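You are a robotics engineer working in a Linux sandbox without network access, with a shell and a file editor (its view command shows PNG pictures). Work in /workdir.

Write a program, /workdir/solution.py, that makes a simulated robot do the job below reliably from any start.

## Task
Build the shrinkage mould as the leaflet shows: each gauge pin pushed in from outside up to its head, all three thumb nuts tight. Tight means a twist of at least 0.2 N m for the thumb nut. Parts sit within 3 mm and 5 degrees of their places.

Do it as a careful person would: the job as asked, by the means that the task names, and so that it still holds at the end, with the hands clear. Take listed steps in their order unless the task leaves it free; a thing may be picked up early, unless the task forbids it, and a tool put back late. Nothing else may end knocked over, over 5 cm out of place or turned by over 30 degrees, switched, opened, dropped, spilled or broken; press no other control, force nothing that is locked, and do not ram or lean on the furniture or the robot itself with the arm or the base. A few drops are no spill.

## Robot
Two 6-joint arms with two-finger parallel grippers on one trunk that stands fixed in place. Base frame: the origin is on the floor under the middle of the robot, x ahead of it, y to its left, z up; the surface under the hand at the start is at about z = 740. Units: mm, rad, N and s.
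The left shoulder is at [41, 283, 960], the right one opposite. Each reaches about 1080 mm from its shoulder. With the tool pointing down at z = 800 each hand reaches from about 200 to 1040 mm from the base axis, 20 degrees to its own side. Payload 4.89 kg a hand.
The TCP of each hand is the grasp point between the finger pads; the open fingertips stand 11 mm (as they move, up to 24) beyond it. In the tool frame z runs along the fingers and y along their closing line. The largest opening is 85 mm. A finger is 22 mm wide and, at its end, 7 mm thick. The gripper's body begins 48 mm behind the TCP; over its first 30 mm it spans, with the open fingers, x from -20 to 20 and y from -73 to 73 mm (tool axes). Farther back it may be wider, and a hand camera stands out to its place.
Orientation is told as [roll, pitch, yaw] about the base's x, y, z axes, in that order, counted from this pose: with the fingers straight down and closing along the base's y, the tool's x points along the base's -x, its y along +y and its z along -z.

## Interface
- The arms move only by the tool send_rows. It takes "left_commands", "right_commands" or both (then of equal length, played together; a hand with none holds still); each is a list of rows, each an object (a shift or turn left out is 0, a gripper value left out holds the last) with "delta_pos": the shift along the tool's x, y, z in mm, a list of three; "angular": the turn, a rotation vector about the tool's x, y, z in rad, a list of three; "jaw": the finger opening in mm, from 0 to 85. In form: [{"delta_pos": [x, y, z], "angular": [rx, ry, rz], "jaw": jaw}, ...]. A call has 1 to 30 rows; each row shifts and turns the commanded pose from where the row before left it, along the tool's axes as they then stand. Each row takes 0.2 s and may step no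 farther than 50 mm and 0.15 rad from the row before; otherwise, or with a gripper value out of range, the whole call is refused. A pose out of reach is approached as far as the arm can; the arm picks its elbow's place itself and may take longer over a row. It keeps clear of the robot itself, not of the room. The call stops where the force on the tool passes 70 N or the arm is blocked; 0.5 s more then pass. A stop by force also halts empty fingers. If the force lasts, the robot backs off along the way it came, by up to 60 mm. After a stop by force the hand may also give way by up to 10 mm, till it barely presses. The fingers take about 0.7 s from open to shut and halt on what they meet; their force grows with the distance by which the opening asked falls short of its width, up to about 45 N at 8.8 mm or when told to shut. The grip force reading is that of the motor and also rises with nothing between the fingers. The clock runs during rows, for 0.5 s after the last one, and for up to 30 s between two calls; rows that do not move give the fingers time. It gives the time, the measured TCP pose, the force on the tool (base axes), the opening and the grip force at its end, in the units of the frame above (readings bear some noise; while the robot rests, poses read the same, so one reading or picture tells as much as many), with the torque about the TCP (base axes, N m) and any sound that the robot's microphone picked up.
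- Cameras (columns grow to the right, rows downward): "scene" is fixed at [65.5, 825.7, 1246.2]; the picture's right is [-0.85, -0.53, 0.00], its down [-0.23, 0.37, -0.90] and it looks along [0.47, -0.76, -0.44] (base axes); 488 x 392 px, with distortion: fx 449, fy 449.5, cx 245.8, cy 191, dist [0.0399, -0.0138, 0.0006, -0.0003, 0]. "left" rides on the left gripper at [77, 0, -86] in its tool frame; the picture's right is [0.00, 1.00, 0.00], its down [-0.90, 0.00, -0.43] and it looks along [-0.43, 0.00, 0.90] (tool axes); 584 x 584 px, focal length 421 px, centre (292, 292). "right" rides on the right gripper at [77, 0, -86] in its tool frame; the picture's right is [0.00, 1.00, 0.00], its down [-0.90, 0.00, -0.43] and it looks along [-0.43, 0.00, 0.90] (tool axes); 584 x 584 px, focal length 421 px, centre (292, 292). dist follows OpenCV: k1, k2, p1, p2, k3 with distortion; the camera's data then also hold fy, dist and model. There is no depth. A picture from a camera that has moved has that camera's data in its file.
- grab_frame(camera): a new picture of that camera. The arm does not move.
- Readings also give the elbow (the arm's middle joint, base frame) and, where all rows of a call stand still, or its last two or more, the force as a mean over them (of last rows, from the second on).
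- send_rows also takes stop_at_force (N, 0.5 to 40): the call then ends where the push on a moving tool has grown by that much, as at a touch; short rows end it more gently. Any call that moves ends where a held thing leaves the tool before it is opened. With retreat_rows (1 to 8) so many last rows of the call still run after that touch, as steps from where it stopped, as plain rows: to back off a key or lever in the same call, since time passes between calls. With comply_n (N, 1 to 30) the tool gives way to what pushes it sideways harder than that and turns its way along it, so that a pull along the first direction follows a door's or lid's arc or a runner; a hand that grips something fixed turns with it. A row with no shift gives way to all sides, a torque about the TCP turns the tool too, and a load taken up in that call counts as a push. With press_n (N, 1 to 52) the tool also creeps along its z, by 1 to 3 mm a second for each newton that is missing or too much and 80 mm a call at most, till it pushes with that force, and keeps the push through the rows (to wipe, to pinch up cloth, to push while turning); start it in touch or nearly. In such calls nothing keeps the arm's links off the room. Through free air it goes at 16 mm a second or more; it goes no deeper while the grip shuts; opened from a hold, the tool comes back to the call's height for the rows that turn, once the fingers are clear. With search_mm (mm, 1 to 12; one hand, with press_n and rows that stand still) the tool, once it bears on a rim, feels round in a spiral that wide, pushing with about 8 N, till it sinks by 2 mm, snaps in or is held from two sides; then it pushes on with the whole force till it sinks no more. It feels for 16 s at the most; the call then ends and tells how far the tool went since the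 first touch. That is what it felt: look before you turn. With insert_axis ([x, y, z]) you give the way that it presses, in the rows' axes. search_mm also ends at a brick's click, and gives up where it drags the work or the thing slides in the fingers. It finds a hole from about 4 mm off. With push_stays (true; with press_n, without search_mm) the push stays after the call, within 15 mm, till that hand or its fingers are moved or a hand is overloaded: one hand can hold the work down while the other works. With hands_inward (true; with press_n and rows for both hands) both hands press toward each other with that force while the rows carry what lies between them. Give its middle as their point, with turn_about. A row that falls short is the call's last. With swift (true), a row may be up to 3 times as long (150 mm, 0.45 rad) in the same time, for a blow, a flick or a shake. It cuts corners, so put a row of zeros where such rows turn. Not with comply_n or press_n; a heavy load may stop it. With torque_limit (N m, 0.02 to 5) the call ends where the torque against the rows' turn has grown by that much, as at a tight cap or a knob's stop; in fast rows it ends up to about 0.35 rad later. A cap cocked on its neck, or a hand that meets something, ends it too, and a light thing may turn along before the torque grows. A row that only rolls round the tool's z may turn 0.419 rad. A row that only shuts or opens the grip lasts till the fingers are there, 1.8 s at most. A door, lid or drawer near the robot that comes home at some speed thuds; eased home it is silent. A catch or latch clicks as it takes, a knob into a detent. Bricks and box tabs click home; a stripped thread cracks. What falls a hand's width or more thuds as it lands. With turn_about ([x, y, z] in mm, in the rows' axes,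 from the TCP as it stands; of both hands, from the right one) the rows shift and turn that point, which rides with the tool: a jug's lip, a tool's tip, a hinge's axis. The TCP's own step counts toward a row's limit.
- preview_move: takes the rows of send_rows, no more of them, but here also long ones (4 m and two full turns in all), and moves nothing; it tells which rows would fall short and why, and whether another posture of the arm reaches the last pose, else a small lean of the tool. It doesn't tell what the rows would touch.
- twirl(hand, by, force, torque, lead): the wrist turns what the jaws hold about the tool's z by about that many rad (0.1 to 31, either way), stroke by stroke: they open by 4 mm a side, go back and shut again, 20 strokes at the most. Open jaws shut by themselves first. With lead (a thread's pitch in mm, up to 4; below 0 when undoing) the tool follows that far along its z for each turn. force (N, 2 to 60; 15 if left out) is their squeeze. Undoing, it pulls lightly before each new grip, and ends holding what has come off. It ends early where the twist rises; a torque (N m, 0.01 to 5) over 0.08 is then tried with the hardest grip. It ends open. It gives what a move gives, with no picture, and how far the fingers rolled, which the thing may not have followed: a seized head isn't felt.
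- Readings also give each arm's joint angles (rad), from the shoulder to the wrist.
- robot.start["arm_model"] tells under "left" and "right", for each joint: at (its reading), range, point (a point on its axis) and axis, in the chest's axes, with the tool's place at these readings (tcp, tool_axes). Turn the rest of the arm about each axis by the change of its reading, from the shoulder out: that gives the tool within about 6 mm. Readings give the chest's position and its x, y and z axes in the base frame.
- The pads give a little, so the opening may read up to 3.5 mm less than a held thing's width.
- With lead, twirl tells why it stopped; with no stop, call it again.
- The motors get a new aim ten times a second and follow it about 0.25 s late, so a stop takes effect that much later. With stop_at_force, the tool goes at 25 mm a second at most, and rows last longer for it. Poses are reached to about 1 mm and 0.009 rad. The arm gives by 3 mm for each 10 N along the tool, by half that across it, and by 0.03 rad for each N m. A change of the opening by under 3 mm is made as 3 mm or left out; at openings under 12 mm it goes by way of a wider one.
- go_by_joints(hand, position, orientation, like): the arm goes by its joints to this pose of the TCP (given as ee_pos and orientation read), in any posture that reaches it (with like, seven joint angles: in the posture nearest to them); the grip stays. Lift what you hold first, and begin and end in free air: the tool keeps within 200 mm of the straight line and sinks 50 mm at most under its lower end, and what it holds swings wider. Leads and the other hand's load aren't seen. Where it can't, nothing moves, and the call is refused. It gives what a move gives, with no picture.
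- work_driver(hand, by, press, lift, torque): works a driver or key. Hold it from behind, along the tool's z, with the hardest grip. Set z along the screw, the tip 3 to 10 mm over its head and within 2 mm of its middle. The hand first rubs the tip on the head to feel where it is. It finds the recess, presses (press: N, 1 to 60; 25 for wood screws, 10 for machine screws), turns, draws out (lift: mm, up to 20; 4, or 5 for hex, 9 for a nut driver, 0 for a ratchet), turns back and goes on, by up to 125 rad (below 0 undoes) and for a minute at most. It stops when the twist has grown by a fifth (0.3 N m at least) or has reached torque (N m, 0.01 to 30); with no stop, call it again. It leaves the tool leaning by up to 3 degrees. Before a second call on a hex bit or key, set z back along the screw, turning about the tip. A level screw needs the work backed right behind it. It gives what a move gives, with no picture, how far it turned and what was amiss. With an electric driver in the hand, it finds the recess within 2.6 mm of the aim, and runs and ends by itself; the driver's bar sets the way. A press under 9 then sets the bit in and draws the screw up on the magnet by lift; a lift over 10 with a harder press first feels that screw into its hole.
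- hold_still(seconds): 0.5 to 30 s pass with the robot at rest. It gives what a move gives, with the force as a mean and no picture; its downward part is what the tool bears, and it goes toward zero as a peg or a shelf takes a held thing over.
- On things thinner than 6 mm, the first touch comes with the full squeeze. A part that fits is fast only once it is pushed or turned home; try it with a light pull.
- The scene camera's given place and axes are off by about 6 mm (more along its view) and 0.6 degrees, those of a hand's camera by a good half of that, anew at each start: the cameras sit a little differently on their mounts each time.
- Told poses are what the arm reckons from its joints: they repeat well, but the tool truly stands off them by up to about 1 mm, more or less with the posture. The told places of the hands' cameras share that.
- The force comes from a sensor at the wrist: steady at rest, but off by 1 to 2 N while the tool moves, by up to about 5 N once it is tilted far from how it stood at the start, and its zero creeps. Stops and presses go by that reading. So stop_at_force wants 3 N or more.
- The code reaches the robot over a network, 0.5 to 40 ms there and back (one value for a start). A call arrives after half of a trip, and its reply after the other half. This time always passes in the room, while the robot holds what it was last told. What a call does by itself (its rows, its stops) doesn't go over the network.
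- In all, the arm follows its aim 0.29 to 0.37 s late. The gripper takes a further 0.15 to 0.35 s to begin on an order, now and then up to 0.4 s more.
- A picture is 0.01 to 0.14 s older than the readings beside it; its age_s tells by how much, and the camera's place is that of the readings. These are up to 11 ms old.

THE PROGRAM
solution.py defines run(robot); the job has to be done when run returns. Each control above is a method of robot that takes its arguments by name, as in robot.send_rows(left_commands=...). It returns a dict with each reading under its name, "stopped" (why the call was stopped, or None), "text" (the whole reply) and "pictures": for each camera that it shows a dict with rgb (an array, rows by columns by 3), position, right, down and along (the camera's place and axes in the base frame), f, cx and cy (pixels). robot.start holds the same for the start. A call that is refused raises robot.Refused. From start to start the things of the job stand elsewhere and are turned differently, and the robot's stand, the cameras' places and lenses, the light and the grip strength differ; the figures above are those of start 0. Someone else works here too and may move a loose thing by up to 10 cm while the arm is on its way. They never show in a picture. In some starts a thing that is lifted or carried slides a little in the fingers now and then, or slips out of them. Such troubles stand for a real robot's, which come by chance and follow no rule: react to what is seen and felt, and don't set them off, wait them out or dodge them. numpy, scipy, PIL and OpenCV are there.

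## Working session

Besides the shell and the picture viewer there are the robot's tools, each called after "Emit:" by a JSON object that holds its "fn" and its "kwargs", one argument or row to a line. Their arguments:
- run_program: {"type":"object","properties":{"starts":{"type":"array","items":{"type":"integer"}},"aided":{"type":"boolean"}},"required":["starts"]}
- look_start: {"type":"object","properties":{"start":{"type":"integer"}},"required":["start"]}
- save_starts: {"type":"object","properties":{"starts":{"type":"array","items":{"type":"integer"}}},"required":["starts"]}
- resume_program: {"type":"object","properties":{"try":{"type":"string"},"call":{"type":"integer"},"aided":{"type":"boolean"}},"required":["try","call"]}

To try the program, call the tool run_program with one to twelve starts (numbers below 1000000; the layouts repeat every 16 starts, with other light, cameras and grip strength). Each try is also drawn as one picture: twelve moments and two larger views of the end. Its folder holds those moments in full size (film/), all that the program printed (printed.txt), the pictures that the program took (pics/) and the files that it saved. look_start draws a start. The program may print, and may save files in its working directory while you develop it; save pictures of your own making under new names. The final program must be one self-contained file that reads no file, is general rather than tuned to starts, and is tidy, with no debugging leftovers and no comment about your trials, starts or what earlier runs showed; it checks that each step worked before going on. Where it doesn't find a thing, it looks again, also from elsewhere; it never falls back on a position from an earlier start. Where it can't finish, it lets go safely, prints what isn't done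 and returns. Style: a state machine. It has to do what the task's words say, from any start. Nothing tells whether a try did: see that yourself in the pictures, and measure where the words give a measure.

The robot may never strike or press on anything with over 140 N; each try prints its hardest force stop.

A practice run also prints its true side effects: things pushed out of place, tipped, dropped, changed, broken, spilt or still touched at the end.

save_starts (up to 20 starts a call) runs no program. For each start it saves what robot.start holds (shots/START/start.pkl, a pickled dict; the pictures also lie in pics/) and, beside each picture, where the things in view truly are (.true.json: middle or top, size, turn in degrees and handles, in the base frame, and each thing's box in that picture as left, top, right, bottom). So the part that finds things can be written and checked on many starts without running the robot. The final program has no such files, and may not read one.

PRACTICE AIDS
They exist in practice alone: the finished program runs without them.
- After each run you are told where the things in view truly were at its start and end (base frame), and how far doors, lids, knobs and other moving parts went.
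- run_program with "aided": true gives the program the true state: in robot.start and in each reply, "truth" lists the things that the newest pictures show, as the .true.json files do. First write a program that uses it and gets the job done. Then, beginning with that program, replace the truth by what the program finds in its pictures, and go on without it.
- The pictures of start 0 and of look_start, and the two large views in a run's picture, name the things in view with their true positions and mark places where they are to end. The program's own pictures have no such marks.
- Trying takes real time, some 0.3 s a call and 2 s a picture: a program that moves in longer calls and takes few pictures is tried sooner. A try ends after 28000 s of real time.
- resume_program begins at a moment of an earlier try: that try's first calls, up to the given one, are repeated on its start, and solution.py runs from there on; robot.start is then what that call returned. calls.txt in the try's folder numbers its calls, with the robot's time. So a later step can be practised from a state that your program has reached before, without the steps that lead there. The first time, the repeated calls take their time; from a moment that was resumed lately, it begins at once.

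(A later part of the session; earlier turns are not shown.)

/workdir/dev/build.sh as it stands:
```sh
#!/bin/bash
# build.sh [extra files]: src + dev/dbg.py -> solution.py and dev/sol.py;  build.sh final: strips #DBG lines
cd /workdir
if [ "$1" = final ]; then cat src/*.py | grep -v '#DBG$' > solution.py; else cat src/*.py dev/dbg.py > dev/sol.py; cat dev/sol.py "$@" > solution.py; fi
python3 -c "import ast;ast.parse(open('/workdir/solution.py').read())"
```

```bash
cd /workdir && cat src/60_arms.py src/70_planning.py
```

```text
# --------------------------------------------------------------------------- the arms

UPPER_ARM, FOREARM, WRIST_ASIDE, WRIST_AHEAD, WRIST_TO_TCP, LINK_RADIUS = 425.0, 392.0, 134.0, 100.0, 242.0, 58.0
ROW_SHIFT, ROW_TURN, MOST_ROWS, OPEN, SHUT, RELEASE_SLACK = 48.0, 0.14, 30, 85, 1.2, 8.0
READINGS = ("ee_pos", "orientation", "ft_force", "moment", "width")

# Styles of grip: good enough to fit a part, good enough to move it, a grab that may turn it, and a mere push.
SOUND, FAIR, ROUGH, PUSH = "sound", "fair", "rough", "push"


class Trouble(Exception):
    """A step did not work."""


def cross(a, b):
    return np.array([a[1] * b[2] - a[2] * b[1], a[2] * b[0] - a[0] * b[2], a[0] * b[1] - a[1] * b[0]])


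class Arm:
    """An arm's postures, with the elbow up. The right arm is worked out as the left one's mirror image."""

    def __init__(self, side, start):
        model = start["arm_model"][side]
        self.flip = np.array([1.0, 1.0 if side == "left" else -1.0, 1.0])
        self.root = np.array(start["chest position"]) + model["point"][0]
        self.low, self.high = (np.array(model["range"])[[0, 1, 3, 4, 5, 6]] + (0.12, -0.12)).T
        self.low[2], self.low[4], self.high[4] = 0.28, 0.4, np.pi - 0.4

    def wrist(self, place, along):
        """The first joint's angle, the wrist's middle, and the axes of the last joint but two and but one."""
        middle = (place - WRIST_TO_TCP * along - self.root) * self.flip
        reach = max(math.hypot(middle[0], middle[1]), WRIST_ASIDE + 1)
        angle = -math.atan2(middle[1], middle[0]) - math.asin(WRIST_ASIDE / reach)
        out = np.array([math.sin(angle), math.cos(angle), 0])
        return angle, middle, out, unit(cross(along * self.flip, out))

    def posture(self, T):
        """The joint angles for a pose of the tool, and points along the links."""
        x, z = T[:3, 0] * self.flip, T[:3, 2] * self.flip
        first, middle, out, axis = self.wrist(T[:3, 3], T[:3, 2])
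        ahead = cross(out, UP)
        knuckle = middle - WRIST_AHEAD * axis + WRIST_ASIDE * out
        a, h = knuckle @ ahead, knuckle[2]
        bend = math.acos(np.clip((a * a + h * h - UPPER_ARM ** 2 - FOREARM ** 2) / (2 * UPPER_ARM * FOREARM), -1, 1))
        lift = math.atan2(a, h) - math.atan2(FOREARM * math.sin(bend), UPPER_ARM + FOREARM * math.cos(bend))
        joints = np.array([first, lift, bend, lift + bend - math.atan2(-axis[2], axis @ ahead),
                           math.acos(np.clip(-z @ out, -1, 1)), math.atan2(x @ cross(z, axis), -x @ axis)])
        elbow = UPPER_ARM * (math.sin(lift) * ahead + math.cos(lift) * UP)
        links = [middle, middle - WRIST_AHEAD * axis, knuckle - 60 * out, *np.linspace(knuckle, elbow, 5)]
        return joints, np.array(links) * self.flip + self.root

    def reaches(self, T):
        joints = self.posture(T)[0]
        return bool((joints > self.low).all() and (joints < self.high).all()) and joints[2] < 2.55

    def spun(self, place, along, spin):
        """The tool's pose at this place and direction, with the last joint at this angle."""
        axis = self.wrist(place, along)[3]
        x = (cross(along * self.flip, axis) * math.sin(spin) - axis * math.cos(spin)) * self.flip
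        return pose(place, np.column_stack([x, cross(along, x), along]))

    def way(self, A, B):
        """Poses along the straight way from A to B, easing in and out, with the last joint kept in its range."""
        spins = [self.posture(T)[0][5] for T in (A, B)]
        lean = turn_of(swing(A[:3, 2], B[:3, 2]))
        turning = np.linalg.norm(lean) + abs(spins[1] - spins[0]) + apart(A, B) / 900
        count = int(math.ceil(1.5 * max(apart(A, B) / ROW_SHIFT, turning / ROW_TURN))) + 1
        shares = [t - 0.08 * math.sin(2 * np.pi * t) for t in np.arange(1, count) / count]
        return [self.spun(A[:3, 3] + s * (B - A)[:3, 3], turn(lean * s) @ A[:3, 2], spins[0] + s * (spins[1] - spins[0]))
                for s in shares] + [B]


class Hand:
    """One hand: its readings, its camera, what it holds, and the calls that move it."""

    def __init__(self, robot, side):
        self.robot, self.side = robot, side
        self.arm, self.camera = Arm(side, robot.start), Camera()
        self.load, self.gripping, self.bias = None, False, np.zeros(3)
        self.note(robot.start)
        self.aim = self.pose

    def note(self, reply):
        place, angles, force, moment, self.width = (reply[f"{self.side}_{name}"] for name in READINGS)
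        self.pose = pose(place + self.bias, Rotation.from_euler("xyz", angles).as_matrix() @ TOOL_DOWN)
        self.force, self.moment, self.clock = np.array(force), np.array(moment), reply["clock"]

    def allow_for(self, offset):
        """From now on, corrects this arm's told places by an offset."""
        self.camera.offset, self.bias = self.camera.offset + offset, self.bias + offset
        self.aim = shifted(self.aim, offset)

    def send(self, rows, **options):
        """Sends rows, and takes the hand's aim from the readings. Gives why it stopped, if it did."""
        rows = dbg_rows(self, rows, options)  #DBG
        reply = self.robot.send_rows(**{f"{self.side}_commands": rows}, **options)
        self.note(reply)
        self.aim = self.pose
        if reply["stopped"] or "press_n" in options: dbg('   call', options, reply["stopped"], self.force, self.width)  #DBG
        if self.load and ("left the tool" in (reply["stopped"] or "") or self.width < SHUT):
            raise Trouble(f"the {self.load.kind} slipped out of the fingers")
        return reply["stopped"]

    def rows(self, poses, step):
        """Rows that lead through the poses, each with the pose that it ends at."""
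        rows, A = [], self.aim
        for B in poses:
            spin = turn_of(A[:3, :3].T @ B[:3, :3])
            count = max(1, int(math.ceil(max(apart(A, B) / step, np.linalg.norm(spin) / ROW_TURN) - 1e-6)))
            shift = (B - A)[:3, 3] / count
            for _ in range(count):
                row = {"delta_pos": (shift @ A[:3, :3]).tolist(), "angular": (spin / count).tolist()}
                A = pose(A[:3, 3] + shift, A[:3, :3] @ turn(spin / count))
                rows.append((row, A))
        return rows

    def follow(self, poses, step=ROW_SHIFT, jaw=None, **options):
        """Moves through the poses. Gives why it stopped early, if it did."""
        rows = self.rows(poses, step)
        if jaw is not None:
            rows[0][0]["jaw"] = float(jaw)
        while rows:
            batch, rows = rows[:MOST_ROWS], rows[MOST_ROWS:]
            stopped = self.send([row for row, _ in batch], **options)
            if stopped:
                return stopped
            self.keep_aim(batch[-1][1])
            if apart(self.pose, batch[-1][1]) > 12:
                return "the arm fell short"
        return None

    def keep_aim(self, aim):
        """Goes on from the pose that was asked for, if the readings differ from it by no more than their noise."""
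        if apart(aim, self.pose) < 1.2 and turned(aim, self.pose) < 0.5:
            self.aim = aim

    def move(self, poses, step=ROW_SHIFT, jaw=None):
        stopped = self.follow(poses, step, jaw)
        if stopped:
            raise Trouble(f"the {self.side} hand was stopped: {stopped}")

    def feel(self, T, force, step):
        """Moves straight toward a pose until the tool meets something. Tells whether it did."""
        return bool(self.follow([T], step, stop_at_force=force))

    def press(self, force, **options):
        self.send([{}] * 6, press_n=force, **options)

    def set_jaw(self, opening):
        aim = self.aim
        self.send([{"jaw": float(opening)}, {}])
        self.keep_aim(aim)

    def take(self, thing, grip):
        """Shuts the fingers on a thing, and checks that they stand as wide as it is."""
        tool = self.aim
        self.set_jaw(0)
        dbg('   width', self.width, self.force, self.pose[:3, 3] - tool[:3, 3])  #DBG
        least, most = (0, grip.opening) if grip.style == ROUGH else (grip.width - 4, grip.width + 2.5)
        if not max(least, SHUT) < self.width < most:
            self.set_jaw(grip.opening)
            raise Trouble(f"the fingers did not shut on the {thing.kind}")
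        self.load, self.gripping = Thing(thing.kind, inverse(tool) @ thing.T), True

    def release(self, slack):
        """Opens the fingers a little, if they are shut on anything."""
        self.load = None
        if self.gripping:
            self.gripping = False
            self.set_jaw(min(self.width + slack, OPEN))

    def confirm_load(self):
        """Forgets the held part if the fingers have shut on nothing."""
        load, self.load = self.load, None
        if load:
            self.set_jaw(0)
            self.load = load if self.width > SHUT else None

    def set_down_here(self):
        """Lowers the held part until it touches something, and lets it go."""
        lowest = carry(self.aim, self.outline())[:, 2].min()
        self.feel(shifted(self.aim, UP * (BENCH - 3 - lowest)), 4, 5)
        self.release(8)

    def turn_nut(self, poses, opening, limit):
        """One stroke through the poses, which ends open. Gives the twist that the nut took, in N m."""
        self.set_jaw(opening)
        self.gripping = True
        if abs(self.width - NUT_WIDTH) > 3:
            raise Trouble("the fingers did not shut on the nut's head")
        stopped = self.follow(poses[1:], torque_limit=limit) or ""
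        loaded = self.moment[2]
        f0 = self.force  #DBG
        self.release(RELEASE_SLACK)
        dbg('   stroke %d %.2f' % (len(poses), limit), bool(stopped), f0, '%.2f %.2f' % (loaded, self.moment[2]))  #DBG
        return max(loaded - self.moment[2], limit if "torque" in stopped else 0)

    def picture(self):
        return self.robot.grab_frame(camera=self.side)["pictures"][self.side]

    def look(self):
        """A new view. Its camera's place tells the tool's pose more finely than the readings do."""
        view = View(self.picture(), self.camera, self.width)
        self.bias += 0.4 * (view.tool - self.pose)[:3, 3]
        self.aim = self.pose = view.tool
        return view

    def outline(self, jaw=None):
        """Points on the hand and on what it holds, in the tool's frame."""
        points = gripper_skin(round(max(self.width, jaw or 0)))
        return points if self.load is None else np.vstack([points, carry(self.load.T, self.load.shape.skin)])


# --------------------------------------------------------------------------- planning grips and ways

Grip = collections.namedtuple("Grip", "cost held width opening style")
Goal = collections.namedtuple("Goal", "cost T slot in_air", defaults=(None, False))
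Move = collections.namedtuple("Move", "cost hand thing grip goal")
Choices = collections.namedtuple("Choices", "along depth lean slack")

# For each kind, each choice with its cost: where along the part the pads take it, how far past that place
# the fingertips reach, how far the tool leans, and how much wider than the part the fingers open first.
GRIP_CHOICES = {
    "wall": Choices({0: 0, 12: 1.5, -12: 1.5, 24: 4, -24: 4, 40: 9, -40: 9}, {7: 0, 2.5: 0.5, -4: 1.5, -12: 6},
                    {0: 0, 15: 3, -15: 3, 30: 6, -30: 6}, {16: 0, 9: 0.7, 5: 2}),
    "block": Choices({0: 0, 6: 2, -6: 2}, {6: 0, 0: 0.5, -3: 1.5, -10: 3},
                     {0: 0, 15: 3, -15: 3, 30: 5, -30: 5, 45: 5.5, -45: 5.5}, {16: 0, 9: 0.7, 5: 2}),
    "pin": Choices({-6.5: 0, -5: 0.5, -9: 1.5, 0: 2, 6: 3, -13: 5}, {5.2: 0, 3.5: 2, 2: 5},
                   {0: 0, 15: 3, -15: 3, 35: 4, -35: 4}, {14: 0, 8: 0.7, 4.5: 2}),
    "nut": Choices({0: 0, -3: 1, 3: 1, -7: 3}, {11: 0, 6: 0.5, 4.5: 0.8, 2.5: 2.5},
                   {0: 0, 30: 1, -30: 1, 38: 1, -38: 1, 45: 1, -45: 1, 20: 2, -20: 2}, {16: 0, 9: 0.7, 5: 2}),
    "frame": Choices({0: 0, 15: 2, -15: 2}, {-7: 0}, {0: 0, 15: 3, -15: 3, 30: 6, -30: 6}, {16: 0, 9: 1}),
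}
STANDING_NUT_LEANS, LAYING_LEANS = {0: 0, 9: 3, -9: 3, 17: 3.8, -17: 3.8}, {45: 5, -45: 5, 58: 6, -58: 6}
FAR_ENDS = {"pin": (31.0, 5.6), "nut": (27.5, 20.6)}  # where, and how thick, one that stands on its head is taken
RESTS = {"wall": pose((0, 0, 20)), "block": pose((0, 0, 20)), "pin": pose((-10, 0, 7.5)), "frame": pose(),
         "nut": pose((0, 0, 30), about(Y_AXIS, 90))}
LEAST_GAP, AMPLE_GAP, PUSH_GAP, FINGER_ROOM, SHARED_GRIP = 0.8, 4.0, 3.0, 14.0, 24.0


def tool_pose(place, yaw=0, pitch=0, roll=0):
    return pose(place, about(UP, yaw) @ about(Y_AXIS, pitch) @ about(X_AXIS, roll) @ TOOL_DOWN)


def closings_for(thing):
    """The lines along which the fingers may shut on a thing: direction, middle, width and cost."""
    origin, half = np.zeros(3), thing.shape.solids[0].half
    if thing.kind == "frame":
        lines = [(Y_AXIS, origin, 55.0, 0), (Y_AXIS, 25 * Y_AXIS, 4.8, 6), (Y_AXIS, -25 * Y_AXIS, 4.8, 6)]
    elif thing.kind in BOXES:
        lines = [(axis, origin, 2 * h, 0) for axis, h in zip(np.eye(3), half) if 2 * h < OPEN]
    else:
        spokes = [about(X_AXIS, roll) @ Y_AXIS for roll in range(0, 180, 20)]
        along, width = FAR_ENDS[thing.kind] if thing.T[2, 0] > 0.9 else (0.0, 2 * half[0])
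        lines = [(y, along * X_AXIS, width, 12 * abs(y @ thing.T[2, :3])) for y in spokes]
        lines += [(X_AXIS, 16.5 * X_AXIS, 48.0, 7)] if thing.kind == "pin" else []
    return [(sign * y, *rest) for y, *rest in lines for sign in (1, -1) if abs(y @ thing.T[2, :3]) < 0.75]


def grips_for(thing):
    """The ways to take a thing as it lies, the handiest first."""
    choices, down, grips = GRIP_CHOICES[thing.kind], -thing.T[2, :3], []
    standing_nut = thing.kind == "nut" and down[0] > 0.9
    if is_upright_round(thing):
        choices = choices._replace(along={0: 0}, lean=STANDING_NUT_LEANS if standing_nut else LAYING_LEANS)
    for y, middle, width, line_cost in closings_for(thing):
        lengthwise = X_AXIS if abs(y[0]) < 0.5 else Y_AXIS
        straight = max((s * a for a in (lengthwise, cross(y, lengthwise)) for s in (1, -1)), key=lambda a: a @ down)
        height = np.abs(straight) @ thing.shape.solids[0].half if thing.kind in BOXES else np.inf
        depths = [(depth, cost) for depth, cost in choices.depth.items() if depth + height > 5]
        for lean, lean_cost in choices.lean.items():
            z = about(y, lean) @ straight
            axes = np.column_stack([cross(y, z), y, z])
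            for (along, a), (depth, b) in itertools.product(choices.along.items(), depths):
                held = inverse(pose(middle + along * lengthwise + (depth - fingertip(width)) * z, axes))
                cost = line_cost + lean_cost + a + b
                style = SOUND if cost < 5 and (thing.kind != "nut" or standing_nut) else FAIR
                grips += [Grip(cost + c, held, width, width + slack, style) for slack, c in choices.slack.items()]
    return sorted(grips, key=lambda grip: grip.cost)


def rough_grips_for(thing):
    """Grabs at a thing from straight above, whichever way it lies."""
< truncated lines 286-349 >
..., FINGER_ROOM) < FINGER_ROOM:
            wall = bench.unfit(slot, T)
            move = plan_move(bench, hands, [wall])
            if move and move.grip.style in (SOUND, FAIR):
                return move
            bench.forget(wall)
            bench.fit(slot)
    return None


class Planner:
    """Chooses hands, grips and ways that are within reach and clear of what is on the bench."""

    def __init__(self, bench, without=None):
        self.bench, self.without = bench, without
        self.bodies, self.ceiling = bench.bodies(without), bench.ceiling()

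    # ----- what a pose costs

    def gap(self, hand, T, points, limit):
        """The least distance from these points of the hand, or from its arm, to anything."""
        arm = self.bodies.clearance(hand.arm.posture(T)[1], LINK_RADIUS + limit) - LINK_RADIUS
        return min(arm, self.bodies.clearance(carry(T, points), limit))

    def strain(self, hand, thing, grip, T, openings):
        """The cost of holding a thing in this pose and of hovering over that, or None where the hand can't."""
        tool = T @ inverse(grip.held)
        lowest = min(tool[2, 3] - 27, (thing.shape.skin @ T[2, :3]).min() + T[2, 3])
        above = shifted(tool, UP * max(0.0, self.ceiling - lowest))
        if tool[2, 2] > -0.3 or not hand.arm.reaches(above):
            return None
        gap = AMPLE_GAP
        for opening in openings:
            points = carry(tool, gripper_skin(round(opening)))
            least = self.bodies.clearance(points, AMPLE_GAP)
            if least < LEAST_GAP:
                return None
            if least < gap:
                gap = min(gap, 2 * least, self.bodies.clearance(points + 3 * UP, AMPLE_GAP))
        points, poses = gripper_skin(round(openings[0])), (shifted(tool, z * way_in(tool)) for z in (10, 28))
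        if not hand.arm.reaches(tool) or any(self.gap(hand, T, points, 1) < 0.5 for T in poses):
            return None
        _, _, bend, _, _, spin = hand.arm.posture(above)[0]
        awkward = 6 * max(0.7 - bend, bend - 2.15, 0) + 3 * max(abs(spin) - 2.5, 0) + 0.1 * abs(spin)
        return AMPLE_GAP - gap + awkward + 4 * (1 + tool[2, 2]) ** 2

    def taking(self, hand, thing, grip):
        """The cost of taking a thing so, or None. A grip like one that has failed costs more, and isn't tried thrice."""
        tool = thing.T @ inverse(grip.held)
        failures = sum(apart(tool, T) < 9 and np.abs((tool * T)[:3, 1:3].sum(0)).min() > 0.95 for T in self.bench.failed)
        strain = self.strain(hand, thing, grip, thing.T, (grip.opening, grip.width)) if failures < 2 else None
        if strain is None:
            return None
        return strain + 3 * failures + turned(hand.aim, tool) / 200 + apart(hand.aim, tool) / 600

    def putting(self, hand, thing, grip, goal):
        poses = (goal.T, entry_of("pin", goal)) if goal.slot and thing.kind == "pin" else (goal.T,)
        strains = [self.strain(hand, thing, grip, T, (grip.width + RELEASE_SLACK,)) for T in poses]
        return None if None in strains else max(strains)

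    def best_goal(self, hand, thing, grip, goals):
        """The cheapest of the goals for a thing in this grip, or None."""
        best = None
        for goal in goals:
            if best and goal.cost >= best.cost - 0.3:
                break
            if thing.kind in ROUND and abs(goal.T[2, 0]) < 0.5 and grip.style != ROUGH:
                goal = goal._replace(T=rolled_for(grip, goal.T))
            cost = self.putting(hand, thing, grip, goal) if goal.T[2, :3] @ grip.held[2, :3] < -0.3 else None
            if cost is not None and (best is None or goal.cost + cost < best.cost):
                if hand.load is None or self.route(hand, goal.T @ inverse(grip.held)):
                    best = goal._replace(cost=goal.cost + cost)
        return best

    def best_move(self, hands, thing, goals, bound, grips):
        """The cheapest way to take a thing and bring it to one of the goals, if that costs less than the bound."""
        best, goal_of = None, {}
        for grip in grips if goals else ():
            if grip.cost >= bound - 2.0:
                break
            for hand in hands:
                key = hand.side, grip.held.tobytes()
                taking = self.taking(hand, thing, grip) if goal_of.get(key, True) else None
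                if taking is not None and grip.cost + taking < bound:
                    if key not in goal_of:
                        goal_of[key] = self.best_goal(hand, thing, grip, goals)
                    if goal_of[key] and grip.cost + taking + goal_of[key].cost < bound:
                        bound = grip.cost + taking + goal_of[key].cost
                        best = Move(bound, hand, thing, grip, goal_of[key])
        return best

    def best_push(self, hands, thing, way, goal, bound):
        """The cheapest way to push a thing straight to a goal, if that costs less than the bound."""
        best = None
        for grip, hand in itertools.product(pushes_for(thing, way), hands) if goal.cost < bound else ():
            taking, start = self.taking(hand, thing, grip), thing.T @ inverse(grip.held)
            if taking is not None and grip.cost + taking + goal.cost < bound:
                poses = [shifted(start, by * way) for by in np.linspace(0, apart(thing.T, goal.T) + PUSH_GAP, 12)]
                if all(hand.arm.reaches(T) and self.gap(hand, T, gripper_skin(0), 1) > 0.5 for T in poses):
                    bound = grip.cost + taking + goal.cost
                    best = Move(bound, hand, thing, grip, goal)
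        return best

    # ----- where a part may go

    def slot_goals(self, thing):
        """All the poses in which a part is right in a free slot that no stray part lies at."""
        strays = bodies_of([t for t in self.bench.loose if t is not self.without and self.bench.lies_on_base(t)])
        started, goals = self.bench.started_slot(thing), []
        ways = HALF_TURNS if thing.kind in BOXES else [pose()]
        if thing.kind == "nut":
            ways = [pose(axes=about(X_AXIS, roll)) for roll in range(0, 360, 30)]
        for slot in [started] if started else self.bench.free_slots(thing.kind):
            T = self.bench.slot_pose(slot)
            points = np.vstack([carry(shifted(T, rise * UP), thing.shape.skin) for rise in (0, 30)])
            if strays is None or strays.clearance(points, FINGER_ROOM) >= FINGER_ROOM:
                goals += [Goal(apart(T, thing.T) / 200 * (thing.kind != "wall"), T @ way, slot) for way in ways]
        return sorted(goals, key=lambda goal: goal.cost)

    def rest_goals(self, thing, rest, toward, room):
        """Poses for a thing at the roomy spots of the bench that lie most on its way to a place."""
        others, grid, spots = bodies_of(self.bench.things(self.without)), self.bench.spots, []
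        free = others.distances(grid + 12 * UP).min(0)
        detour = sum(np.linalg.norm(grid - place, axis=1) for place in (thing.place, toward, toward))
        for index in np.argsort(0.7 * detour - 4 * np.minimum(free, 110)):
            if free[index] > room + 15 and all(np.linalg.norm(grid[index] - spot) > 70 for spot in spots):
                spots.append(grid[index])
                poses = [level_pose(*grid[index], yaw) @ rest for yaw in range(0, 360, 30)]
                yield [Goal(0.3 * len(spots), T) for T in poses if others.clearance(carry(T, thing.shape.skin), room) >= room]

    def foot_goals(self, hands, thing):
        """Places where a thing can be put down the right way up, and from where it can go on into a slot."""
        goals = []
        for here in self.rest_goals(thing, RESTS[thing.kind], self.bench.base[:3, 3], 25):
            there = Thing(thing.kind, here[0].T) if here else None
            if there and self.into_slot(hands, there, 11):
                goals += here
            if len(goals) >= 30:
                break
        flipped = [goal._replace(T=goal.T @ HALF_TURNS[2]) for goal in goals if thing.kind in BOXES]
        return sorted(goals + flipped, key=lambda goal: goal.cost)

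    def open_goals(self, thing, axes=None):
        """Places between the arms, with room all round, where a thing can be laid down or else lowered as it is."""
        if axes is None:
            axes = about(Y_AXIS, 6 * (thing.kind == "nut")) if thing.kind in ROUND else levelled(thing.T)[:3, :3]
        rest = pose(-UP * (thing.shape.skin @ axes[2]).min(), axes)
        spots = itertools.islice(filter(None, self.rest_goals(thing, rest, self.meeting(), 30)), 8)
        return [goal for here in spots for goal in here if apart(goal.T, thing.T) > 60]

    def meeting(self):
        """A place over the bench that both hands reach well."""
        return np.array([np.clip(self.bench.spots[:, 0].mean(), 560, 680), 0, self.ceiling + 55])

    # ----- the kinds of move

    def into_slot(self, hands, thing, bound):
        goals = self.slot_goals(thing)
        if thing.kind == "pin" and self.bench.started_slot(thing):
            return self.best_push(hands, thing, goals[0].T[:3, 0], goals[0], bound) if goals else None
        if thing.kind == "pin" and abs(thing.T[2, 0]) > 1e-6:
            return None
        return self.best_move(hands, thing, goals, bound, [grip for grip in grips_for(thing) if grip.style == SOUND])

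    def onto_its_foot(self, hands, thing, bound):
        return self.best_move(hands, thing, self.foot_goals(hands, thing), bound, grips_for(thing))

    def into_other_hand(self, hands, thing, bound):
        """A wall that lies flat is taken across its height and held out, half turned up, for the other hand."""
        best = None
        for grip in grips_for(thing) if thing.kind == "wall" else ():
            if grip.width > 20 and abs(grip.held[2, 1]) > 0.999 and abs(abs(grip.held[0, 3]) - SHARED_GRIP) < 1:
                for hand in hands:
                    goal = Goal(0.0, tool_pose(self.meeting(), roll=-45 * hand.arm.flip[1]) @ grip.held, in_air=True)
                    best = self.best_move([hand], thing, [goal], best.cost if best else bound, [grip]) or best
        return best

    def into_the_open(self, hands, thing, bound):
        return self.best_move(hands, thing, self.open_goals(thing), bound, grips_for(thing))

    def grabbed_out(self, hands, thing, bound):
        return self.best_move(hands, thing, self.open_goals(thing, thing.T[:3, :3]), bound, rough_grips_for(thing))

    def pushed_free(self, hands, thing, bound):
        """A thing that the fingers can't get round is pushed to where they have more room."""
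        points, best = carry(thing.T, thing.shape.skin) + 2.5 * UP, None
        tall = self.bodies.high[:, 2] > points[:, 2].min() + 2
        tips = np.array([carry(thing.T @ inverse(grip.held), (0, side * (grip.opening / 2 + 6), fingertip(grip.width)))
                         for grip in rough_grips_for(thing) for side in (-1, 1)]).reshape(-1, 3)
        level_axis = thing.T[:3, np.abs(thing.T[2, :2]).argmin() if abs(thing.T[2, 0]) > 0.5 else 0]
        for way in (about(UP, yaw) @ unit(level_axis * (1, 1, 0)) for yaw in range(0, 360, 30)):
            shifts = itertools.takewhile(lambda by: self.bodies.clearance(points + by, 1) > -1.5,
                                         np.arange(5, 115, 5)[:, None] * way)
            for by in list(shifts)[3::3]:
                room = self.bodies.distances(tips + by, tall).min(0, initial=18).reshape(-1, 2).min(1).max(initial=0)
                if np.linalg.norm((self.bench.spots - thing.place - by)[:, :2], axis=1).min() < 60:
                    goal = Goal(1.5 * (18 - room) + np.linalg.norm(by) / 25, shifted(thing.T, by))
                    best = self.best_push(hands, thing, way, goal, best.cost if best else bound) or best
        return best

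    def taking_over(self, hand, giver):
        """The grip with which a hand takes a wall out of the other one."""
        wall = giver.pose @ giver.load.T
        tool = tool_pose(wall[:3, 3], roll=-45 * hand.arm.flip[1])
        straight = np.rint(tool[:3, :3].T @ wall[:3, :3])
        aside = SHARED_GRIP * np.sign(giver.load.T[0, 3])
        return Grip(0.0, pose((-aside, 0, fingertip(10) - 7), straight), 10.0, 30.0, SOUND)

    def onward(self, hands, hand, grip, slots):
        """The best move for the part that a hand holds: into a slot if it may, or else down onto the bench."""
        thing, grip = Thing(hand.load.kind, hand.pose @ hand.load.T), grip._replace(held=hand.load.T)
        for goals in (lambda: self.slot_goals(thing) if slots else [], lambda: self.foot_goals(hands, thing),
                      lambda: self.open_goals(thing)):
            goal = self.best_goal(hand, thing, grip, goals())
            if goal:
                return Move(goal.cost, hand, thing, grip, goal)
        return None

    # ----- the way there

    def round_the_cells(self, hand, A, B):
        """Stations between two poses that keep a small part from being carried over the mould, the best first."""
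        if hand.load is None or hand.load.kind not in SMALL:
            return []
        to_base, level = inverse(self.bench.base), UP * max(B[2, 3] - A[2, 3], 0)
        a, b = (carry(to_base @ T, hand.load.T[:3, 3]) for T in (A, B))
        corners = [np.array([x, y, a[2]]) for x in (-130, 130) for y in (-135, 135)]

        def cost(via):
            points = np.vstack([np.linspace(p, q, 20) for p, q in itertools.pairwise([a, *via, b])])
            over = (np.abs(points[1:, :2]) < 100).all(1)
            return np.linalg.norm(np.diff(points, axis=0), axis=1) @ (1 + 8 * over) + 60 * len(via)

        ways = sorted((via for count in range(3) for via in itertools.permutations(corners, count)), key=cost)
        return [[shifted(A, self.bench.base[:3, :3] @ (corner - a) + level) for corner in via]
                for via in itertools.takewhile(len, ways[:3])]

    def route(self, hand, B, jaw=None):
        """Poses that lead the hand up, across and down to B, or None."""
        points = np.vstack([hand.outline(jaw), gripper_skin(20)[::4]])
        A, (start, end) = hand.aim, (lifted(T, points, self.ceiling) for T in (hand.aim, B))
        if not (hand.arm.reaches(B) and hand.arm.reaches(end)):
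            return None
        needed = min(self.gap(hand, T, points, 10) for T in (start, end)) - 1
        drawn_in = [[shifted(T, (-min(pull, max(T[0, 3] - 450, 0)), 0, rise)) for T in (start, end)]
                    for pull, rise in ((0, 35), (70, 20), (-70, 30), (150, 20), (260, 40), (150, 200))]
        for detour in self.round_the_cells(hand, start, end) + [[]] + drawn_in:
            stations = [start, *detour, end]
            across = [T for a, b in itertools.pairwise(stations) for T in hand.arm.way(a, b)]
            if all(hand.arm.reaches(T) for T in across) and all(self.gap(hand, T, points, 10) > needed for T in across):
                return ([start] if apart(A, start) > 1 else []) + across + ([B] if apart(end, B) > 0 else [])
        return None
```

```bash
cd /workdir && cat src/55_bench.py src/40_parts.py
```

```text
# --------------------------------------------------------------------------- what is on the bench

BENCH_SOLID = box((100, 1400), (-1000, 1000), (BENCH - 60, BENCH))
LEAST_SCORE = {"wall": 0.48, "block": 0.48, "pin": 0.35, "nut": 0.42, "frame": 0.35}
PLAY = {"wall": 2.5, "block": 2.5, "pin": 2.3, "nut": 3.2, "frame": 2.5}


def seen_again(thing, views, blockers, reaches=(5, 3, 2, 2)):
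    """The thing as these views show it, or None if it isn't about where it was."""
    seen = with_holes_placed(refit(thing, views, blockers, reaches), views)
    holeless = seen.kind in BOXES and abs(seen.T[2, 2]) > 0.9 and holes_show(views, seen, unseen=1.0) < 0.08
    if seen.score < LEAST_SCORE[seen.kind] or holeless: dbg('   not seen again', seen.kind, seen.place, '%.2f' % seen.score, holeless)  #DBG
    return None if seen.score < LEAST_SCORE[seen.kind] or holeless else seen


def seen_in_hand(load, view):
    """A held wall, block or frame, in the tool's frame, as a view shows it. It may have slid or turned since it was taken."""
    def fit(x, z, pitch):
        start = view.tool @ nudged(load.T, np.array([x, 0, z, 0, pitch, 0]), np.eye(3))
        T, score = fit_edges([view], load.shape, start, (1, 0.3, 1, 0.3, 1.5, 0.3), (4, 3, 2, 2), view.tool[:3, :3])
        return Thing(load.kind, inverse(view.tool) @ T, score)

    def merit(seen):
        return seen.score - 0.004 * (apart(seen.T, load.T) + turned(seen.T, load.T) / 2)

    down = -view.tool[2, [0, 2]]
    best = max((fit(*(slide * down), 0) for slide in (0, 2, 4, 6.5, 9, 12)), key=merit)
    if best.score < 0.5:
        starts = itertools.product(range(-9, 10, 3), range(-3, 13, 3), (-16, -8, 0, 8, 16))
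        best = max([best] + [fit(*start) for start in starts], key=merit)
    dbg('   in hand %.2f' % best.score, (best.T - load.T)[:3, 3], np.degrees(turn_of(best.T[:3, :3] @ load.T[:3, :3].T)))  #DBG
    moved = apart(best.T, load.T) > 1.2 or turned(best.T, load.T) > 2.5
    return best if moved else Thing(load.kind, load.T, best.score)


def brass_offset(load, view):
    """How far along the tool's x a held round part's brass shows from where it is thought to be, and how plainly."""
    T, way = view.tool @ load.T, view.tool[:3, 0]
    p, t, inner, look = load.shape.outline(carry(inverse(T), view.eye))
    p, t, inner = carry(T, p), t @ T[:3, :3].T, carry(T, inner)
    out = across(view, p, t)
    out *= np.sign((out * (p - inner)).sum(1, keepdims=True))
    shown = (look == LOOKS.index("brass")) & ~view.fingers.hide(view.eye, p, 0.3, 0.995)
    weights = shown[:, None] * np.maximum((out @ way)[:, None] * (1, -1), 0) ** 2
    shifts = np.arange(-9, 9.01, 0.1)
    within, without = (sample(view.brass, view.project(p + shifts[:, None, None] * way + e * out)) for e in (-0.6, 0.6))
    at_both_ends = np.clip(within - without, -0.4, 0.4) @ weights / (weights.sum(0) + 1e-9)
    best = at_both_ends.sum(1).argmax()
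    return shifts[best], at_both_ends[best].min()


def levelled(T):
    """The pose, turned by the least that makes its most upright axis quite upright."""
    index = np.abs(T[2, :3]).argmax()
    return pose(T[:3, 3], swing(T[:3, index], UP * np.sign(T[2, index])) @ T[:3, :3])


def settled(thing, under):
    """The thing, made level where it surely is so, and lifted where it dips into the bench."""
    T = thing.T
    if thing.kind == "pin" and abs(T[2, 0]) < 0.16:
        for level in BENCH + np.array([7.5, 15.5, PLATE + 7.5]):
            flat = level_pose(*thing.place[:2], level, heading(T))
            if abs(level - thing.place[2]) < 2.5 and -0.9 < under.clearance(carry(flat, thing.shape.skin), 2) < 1:
                return Thing("pin", flat, thing.score)
    if is_upright_round(thing) and tilt_of(T) < 9 or thing.kind == "block" and tilt_of(T) < 2.5:
        T = levelled(T)
    dip = BENCH - carry(T, thing.shape.skin)[:, 2].min()
    rise = dip if is_upright_round(thing) and dip > -2.5 else max(dip - 0.5, 0)
    return Thing(thing.kind, shifted(T, rise * UP), thing.score)


class Bench:
    """The base with the parts fitted to it, the loose parts, and the things that only stand in the way."""

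    def __init__(self):
        self.base, self.fitted, self.loose, self.fixtures = None, {}, [], []
        self.spots, self.failed = None, []  # places to put things down; poses of the tool that did not work

    def mould(self):
        return [Thing("base", self.base)] + [Thing(kind, self.base @ T) for (kind, _), T in self.fitted.items()]

    def things(self, without=None):
        mould = self.mould() if self.base is not None else []
        return mould + [thing for thing in self.loose if thing is not without] + self.fixtures

    def bodies(self, without=None):
        return Bodies([BENCH_SOLID] + [s for thing in self.things(without) for s in thing.solids()])

    def ceiling(self):
        """The level above which only the leaflet is in the way."""
        tops = [carry(t.T, t.shape.skin)[:, 2].max() for t in self.things() if t.kind != "leaflet"]
        return max(tops + [BENCH + STUD_TOP]) + 14

    def mould_shape(self):
        solids, holes = list(SHAPES["base"].solids), []
        for (kind, _), T in self.fitted.items():
            solids += [s.placed(T) for s in SHAPES[kind].solids]
            holes += [(carry(T, middle), T[:3, :3] @ normal, radius) for middle, normal, radius in SHAPES[kind].holes]
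        return Shape(solids, holes, 5.0)

    def free_slots(self, kind):
        return [(kind, index) for index in range(len(SLOTS[kind])) if (kind, index) not in self.fitted]

    def next_kind(self):
        return next((kind for kind in SLOTS if self.free_slots(kind)), None)

    def slot_pose(self, slot):
        return self.base @ SLOTS[slot[0]][slot[1]]

    def fit(self, slot):
        self.fitted[slot] = SLOTS[slot[0]][slot[1]]

    def unfit(self, slot, T):
        """Counts a fitted part as loose again, in this pose."""
        del self.fitted[slot]
        part = Thing(slot[0], T)
        part.T = self.likeliest_pose(part)
        self.loose.append(part)
        return part

    def forget(self, thing):
        """Takes a loose part off the list. Gives the place where it was."""
        self.loose.remove(thing)
        return thing.place

    def loose_of(self, kind):
        return [thing for thing in self.loose if thing.kind == kind]

    def missing_kinds(self):
        return [kind for kind in SLOTS if len(self.loose_of(kind)) < len(self.free_slots(kind))]

    def lies_on_base(self, thing):
        return bool((np.abs(carry(inverse(self.base) @ thing.T, thing.shape.skin)[:, :2]) < (125, 130)).all(1).any())

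    def started_slot(self, thing):
        """The slot that a pin already sticks in, or that a nut already sits on. Nothing else could hold it there."""
        for slot in self.free_slots(thing.kind) if thing.kind in ROUND else ():
            x, y, z = carry(inverse(self.slot_pose(slot)), thing.place)
            if -ENTRY[thing.kind] < x < 6 and math.hypot(y, z) < 6:
                return slot
        return None

    def likeliest_pose(self, thing, without=None):
        """A thing's pose, set right by what it sticks in or lies on."""
        slot = self.started_slot(thing)
        if slot is None:
            return settled(thing, self.bodies(without)).T
        T = self.slot_pose(slot)
        return T @ pose((min(carry(inverse(T), thing.place)[0], 0), 0, 0))

    def seen_at_slot(self, slot, views):
        """The part that the views show in a slot, or nearly in. None if they show none."""
        kind, T = slot[0], self.slot_pose(slot)
        blockers = bodies_of([thing for thing in self.things() if thing.kind != kind or apart(thing.T, T) > 1])
        freedom = {"nut": (3, 0.7, 0.7, 0, 0, 0), "pin": (2, 0.5, 0.2, 0, 0, 0)}.get(kind, (0.3, 0.3, 0.05, 0, 0, 0.1))
        shape, way = (HEADS[kind], -T[:3, 0]) if kind in ROUND else (SHAPES[kind], UP)
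        fits = [fit_edges(views, shape, shifted(T, out * way), freedom, (3, 2, 2), T[:3, :3], blockers)
                for out in (0, 3.5, 7, 10, 14)]
        seen, score = max(fits, key=lambda fit: fit[1] - 0.005 * apart(fit[0], T))
        dbg('   filled?', slot, '%.2f' % score, (inverse(T) @ seen)[:3, 3], np.array([f[1] for f in fits]))  #DBG
        return Thing(kind, seen, score) if score > 0.48 else None

    def is_filled(self, slot, views):
        """Whether the views show a part all the way in a slot."""
        seen = self.seen_at_slot(slot, views)
        return seen is not None and apart(seen.T, self.slot_pose(slot)) < PLAY[seen.kind]

    def find_fixtures(self, views):
        """Finds the rack and the trays, and notes spots that surely are on the bench as they lie between things."""
        for kind in ("rack", "tray"):
            self.fixtures += find_plates(kind, views, [t for t in self.things() if t.kind in ("base", "frame", "rack")])
        self.loose = [settled(part, self.bodies(part)) for part in self.loose]
        corners = np.vstack([carry(t.T, t.shape.skin[::5])[:, :2] for t in self.things()])
        hull = cv2.convexHull(corners.astype(np.float32))
        grid = itertools.product(range(*BENCH_AREA[:2], 25), range(*BENCH_AREA[2:], 25))
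        self.spots = np.array([(x, y, BENCH) for x, y in grid if cv2.pointPolygonTest(hull, (x, y), True) > 30])

    def is_phantom(self, part, views):
        """Whether a newly found part would fill the room of a known thing, or is only known brass seen amiss."""
        points = carry(part.T, part.shape.skin)
        if self.bodies().clearance((points.mean(0) if part.kind == "frame" else part.place)[None], 9) < 2:
            return True
        if self.loose and bodies_of(self.loose).clearance(points, 9) < -3.5:
            return True
        brass = bodies_of([thing for thing in self.things() if thing.kind in ROUND and part.kind in ROUND])
        hidden = [brass.hide(view.eye, part.place[None], until=9.0)[0] for view in views if brass]
        return sum(hidden) >= 0.5 * len(views)

    def admit(self, parts, views, area):
        """Takes in newly found parts. One that is right in a slot counts as fitted, but for a nut: it may be slack."""
        for part in sorted(parts, key=lambda thing: -thing.score):
            near = facing(views, part.T)
            if inside(area, part.place) and not self.is_phantom(part, near):
                slots = [slot for slot in self.free_slots(part.kind) if apart(self.slot_pose(slot), part.T) < 7]
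                dbg('   found', part.kind, '%.2f' % part.score, part.place, part.T[2, :3], 'yaw %.0f' % heading(part.T), slots)  #DBG
                if slots and part.kind != "nut" and self.is_filled(slots[0], near):
                    self.fit(slots[0])
                else:
                    self.loose.append(Thing(part.kind, self.likeliest_pose(part), part.score))

    def find_upright_parts(self, views, area):
        """Looks for the parts that are missing or next in turn, as they commonly stand or lie."""
        kinds, blockers = self.missing_kinds() + [self.next_kind()], bodies_of(self.things())
        if "frame" in kinds:
            self.admit(find_frame(views, area), views, area)
        if set(ROUND) & set(kinds):
            self.admit([part for part in find_brass(views, area, blockers) if part.kind in kinds], views, area)
        for kind in BOXES:
            if kind in kinds:
                self.admit(find_standing(kind, views, area, blockers), views, area)

    def find_parts_in_slots(self, views, area):
        kind = self.next_kind()
        for slot in self.free_slots(kind) if kind else ():
            seen = kind in self.missing_kinds() and self.seen_at_slot(slot, facing(views, self.slot_pose(slot)))
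            self.admit([seen] if seen else [], views, area)

    def find_fallen_parts(self, views, area):
        for kind in BOXES:
            if kind in self.missing_kinds():
                self.admit(find_fallen(kind, views, area, self.things()), views, area)

    def place_base(self, views, others=(), freedom=(1, 1, 0.1, 0, 0, 0.3)):
        """Corrects the base's pose by these views. Tells whether they bear it out."""
        blockers = bodies_of(self.loose + list(others))
        base, score = fit_edges(views, self.mould_shape(), self.base, freedom, (4, 3, 2), blockers=blockers)
        dbg('   mould %.2f' % score, base[:3, 3] - self.base[:3, 3], '%.2f' % (heading(base) - heading(self.base)))  #DBG
        if score > 0.35:
            self.base = base
        return score > 0.35

    def take_stock(self, views, area):
        """Brings what is known of an area up to date with these views of it."""
        for thing in [t for t in self.loose if inside(area, t.place)]:
            near = facing(views, thing.T)
            if len(near) > 1:
                seen = seen_again(thing, near, bodies_of(self.things(thing)))
                if seen is None or apart(seen.T, thing.T) > 2 or turned(seen.T, thing.T) > 5:
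                    self.loose.remove(thing)
                    self.admit([seen] if seen else [], views, area)
        self.find_upright_parts(views, area)
        self.find_parts_in_slots(views, area)
        self.find_fallen_parts(views, area)


# --------------------------------------------------------------------------- the things of the job

BENCH = 740.0
PLATE, DOWEL_TOP, DOWEL_MIDDLE, WALL_TOP, STUD_TOP, FRAME_TOP, LUG = 16.0, 26.0, 20.7, 56.0, 76.0, 84.0, 6.0
WALL_ROWS, CELL_ROWS = (-75, -25, 25, 75), (-50, 0, 50)
STUDS = ((0, 110), (-60, -110), (60, -110))
DOWELS = np.array([(x, y, DOWEL_MIDDLE) for x in (-60, 60) for y in WALL_ROWS]
                  + [(x, y + e, DOWEL_MIDDLE) for x in (-89, 89) for y in CELL_ROWS for e in (-12, 12)])
LEAFLET_LEAN = pose((0, 0, 4), about(Y_AXIS, 29.5))


def bores(places, radius, both_ends=True):
    """The mouths of holes that run along the last nonzero coordinate of their places."""
    mouths = []
    for place in np.array(places, float):
        normal = np.eye(3)[np.flatnonzero(place)[-1]]
        mouths.append((place, normal, radius))
        if both_ends:
            mouths.append((place - 2 * normal * (place @ normal), -normal, radius))
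    return mouths


def stud_solids(x, y):
    return [post(x, y, (PLATE, WALL_TOP), 7.5), post(x, y, (WALL_TOP, STUD_TOP), 3.8)]


SHAPES = {
    "wall": Shape([box((-98, 98), (-5, 5), (-20, 20))], bores([(-60, 0, 20), (60, 0, 20)], 2.8), 5.0),
    "block": Shape([box((-19.5, 19.5), (-9, 9), (-20, 20), bevel=2.0)],
                   bores([(-12, 0, 20), (12, 0, 20)], 2.3) + bores([(0, 9, 0)], 3.1)),
    "pin": Shape([rod((-7.5, 7.5), 7.6, look="brass"), rod((7.5, 36.5), 2.8), rod((36.5, 40.5), 2.8, 1.1)], step=2.0),
    "nut": Shape([rod((-5, 5), 13.1, look="brass"), rod((5, 25), 7.5, look="brass"),
                  rod((25, 30), 10.3, look="brass")], [(-5 * X_AXIS, -X_AXIS, 4.2), (30 * X_AXIS, X_AXIS, 4.2)], 2.5),
    "frame": Shape([box((-81, 81), (y - 2.4, y + 2.4), (0, 28)) for y in WALL_ROWS]
                   + [box((s * 81, s * 86), (-77.5, 77.5), (0, 28)) for s in (-1, 1)]
                   + [box((x - 15, x + 15), (np.sign(y) * 77.5, np.sign(y) * 123), (0, LUG)) for x, y in STUDS],
                   bores([(x, y, LUG) for x, y in STUDS], 4.6, False), 7.0),
    "base": Shape([box((-115, 115), (-125, 125), (0, PLATE))] + [s for x, y in STUDS for s in stud_solids(x, y)]
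                  + [post(x, y, (PLATE, DOWEL_TOP - 1), 2, look="brass") for x, y, _ in DOWELS], step=4.0),
    "tray": Shape([box((-124, 124), (-28, 28), (0, 8))]
                  + [box((x - 3.5, x + 3.5), (-7.5, 7.5), (8, 19), look=None) for x in (-102, -22, 58)], step=7.0),
    "rack": Shape([box((-100, 100), (-85, 85), (0, 8))]
                  + [box((x - 6, x + 6), (y + 5.8 * s, y + 8.8 * s), (8, 20), look=None)
                     for x in (-75, 75) for y in (-69, -23, 23, 69) for s in (-1, 1)], step=7.0),
    "leaflet": Shape([box((0, 2), (-210, 210), (0, 300)).placed(LEAFLET_LEAN),
                      box((-0.5, 0), (-197.5, -106.5), (15, 114)).placed(LEAFLET_LEAN),
                      box((2, 70), (-210, 210), (0, 300), look=None).placed(LEAFLET_LEAN),
                      box((70, 190), (-210, 210), (0, 200), look=None)], step=7.0),
}

HEADS = {"pin": Shape(SHAPES["pin"].solids[:1], step=1.0),
         "nut": Shape([rod((-5, -4.9), 12.7)], SHAPES["nut"].holes[:1], 3.0)}

SLOTS = {
    "wall": [pose((0, y, PLATE + 20)) for y in WALL_ROWS],
    "block": [pose((s * 89, y, PLATE + 20), about(UP, 90)) for s in (-1, 1) for y in CELL_ROWS],
    "pin": [pose((s * 105.5, y, PLATE + 20), about(UP, 90 + 90 * s)) for s in (-1, 1) for y in CELL_ROWS],
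    "frame": [pose((0, 0, WALL_TOP))],
    "nut": [pose((x, y, WALL_TOP + LUG + 30), about(Y_AXIS, 90)) for x, y in STUDS],
}
BOXES, ROUND, SMALL = ("wall", "block"), ("pin", "nut"), ("block", "pin", "nut")
HALF_TURNS = [pose(), *(pose(axes=about(axis, 180)) for axis in (UP, X_AXIS, Y_AXIS))]
NUT_WIDTH, NUT_PITCH, NUT_BEARS, NUT_TIGHT = 26.2, 1.25, 0.1, 0.27
ENTRY = {"wall": 10.0, "block": 40.0, "pin": 33.0, "frame": 20.0, "nut": 16.0}


class Thing:
    def __init__(self, kind, T, score=1.0):
        self.kind, self.T, self.score = kind, T, score
        self.shape = SHAPES[kind]

    @property
    def place(self):
        return self.T[:3, 3]

    def solids(self):
        return [s.placed(self.T) for s in self.shape.solids]


def is_upright_round(thing):
    return thing.kind in ROUND and abs(thing.T[2, 0]) > 0.9


def bodies_of(things):
    return Bodies([s for thing in things for s in thing.solids()]) if things else None


def level_pose(x, y, z, yaw):
    return pose((x, y, z), about(UP, yaw))
```

```bash
cd /workdir && dev/build.sh
```

```text
(no output)
```

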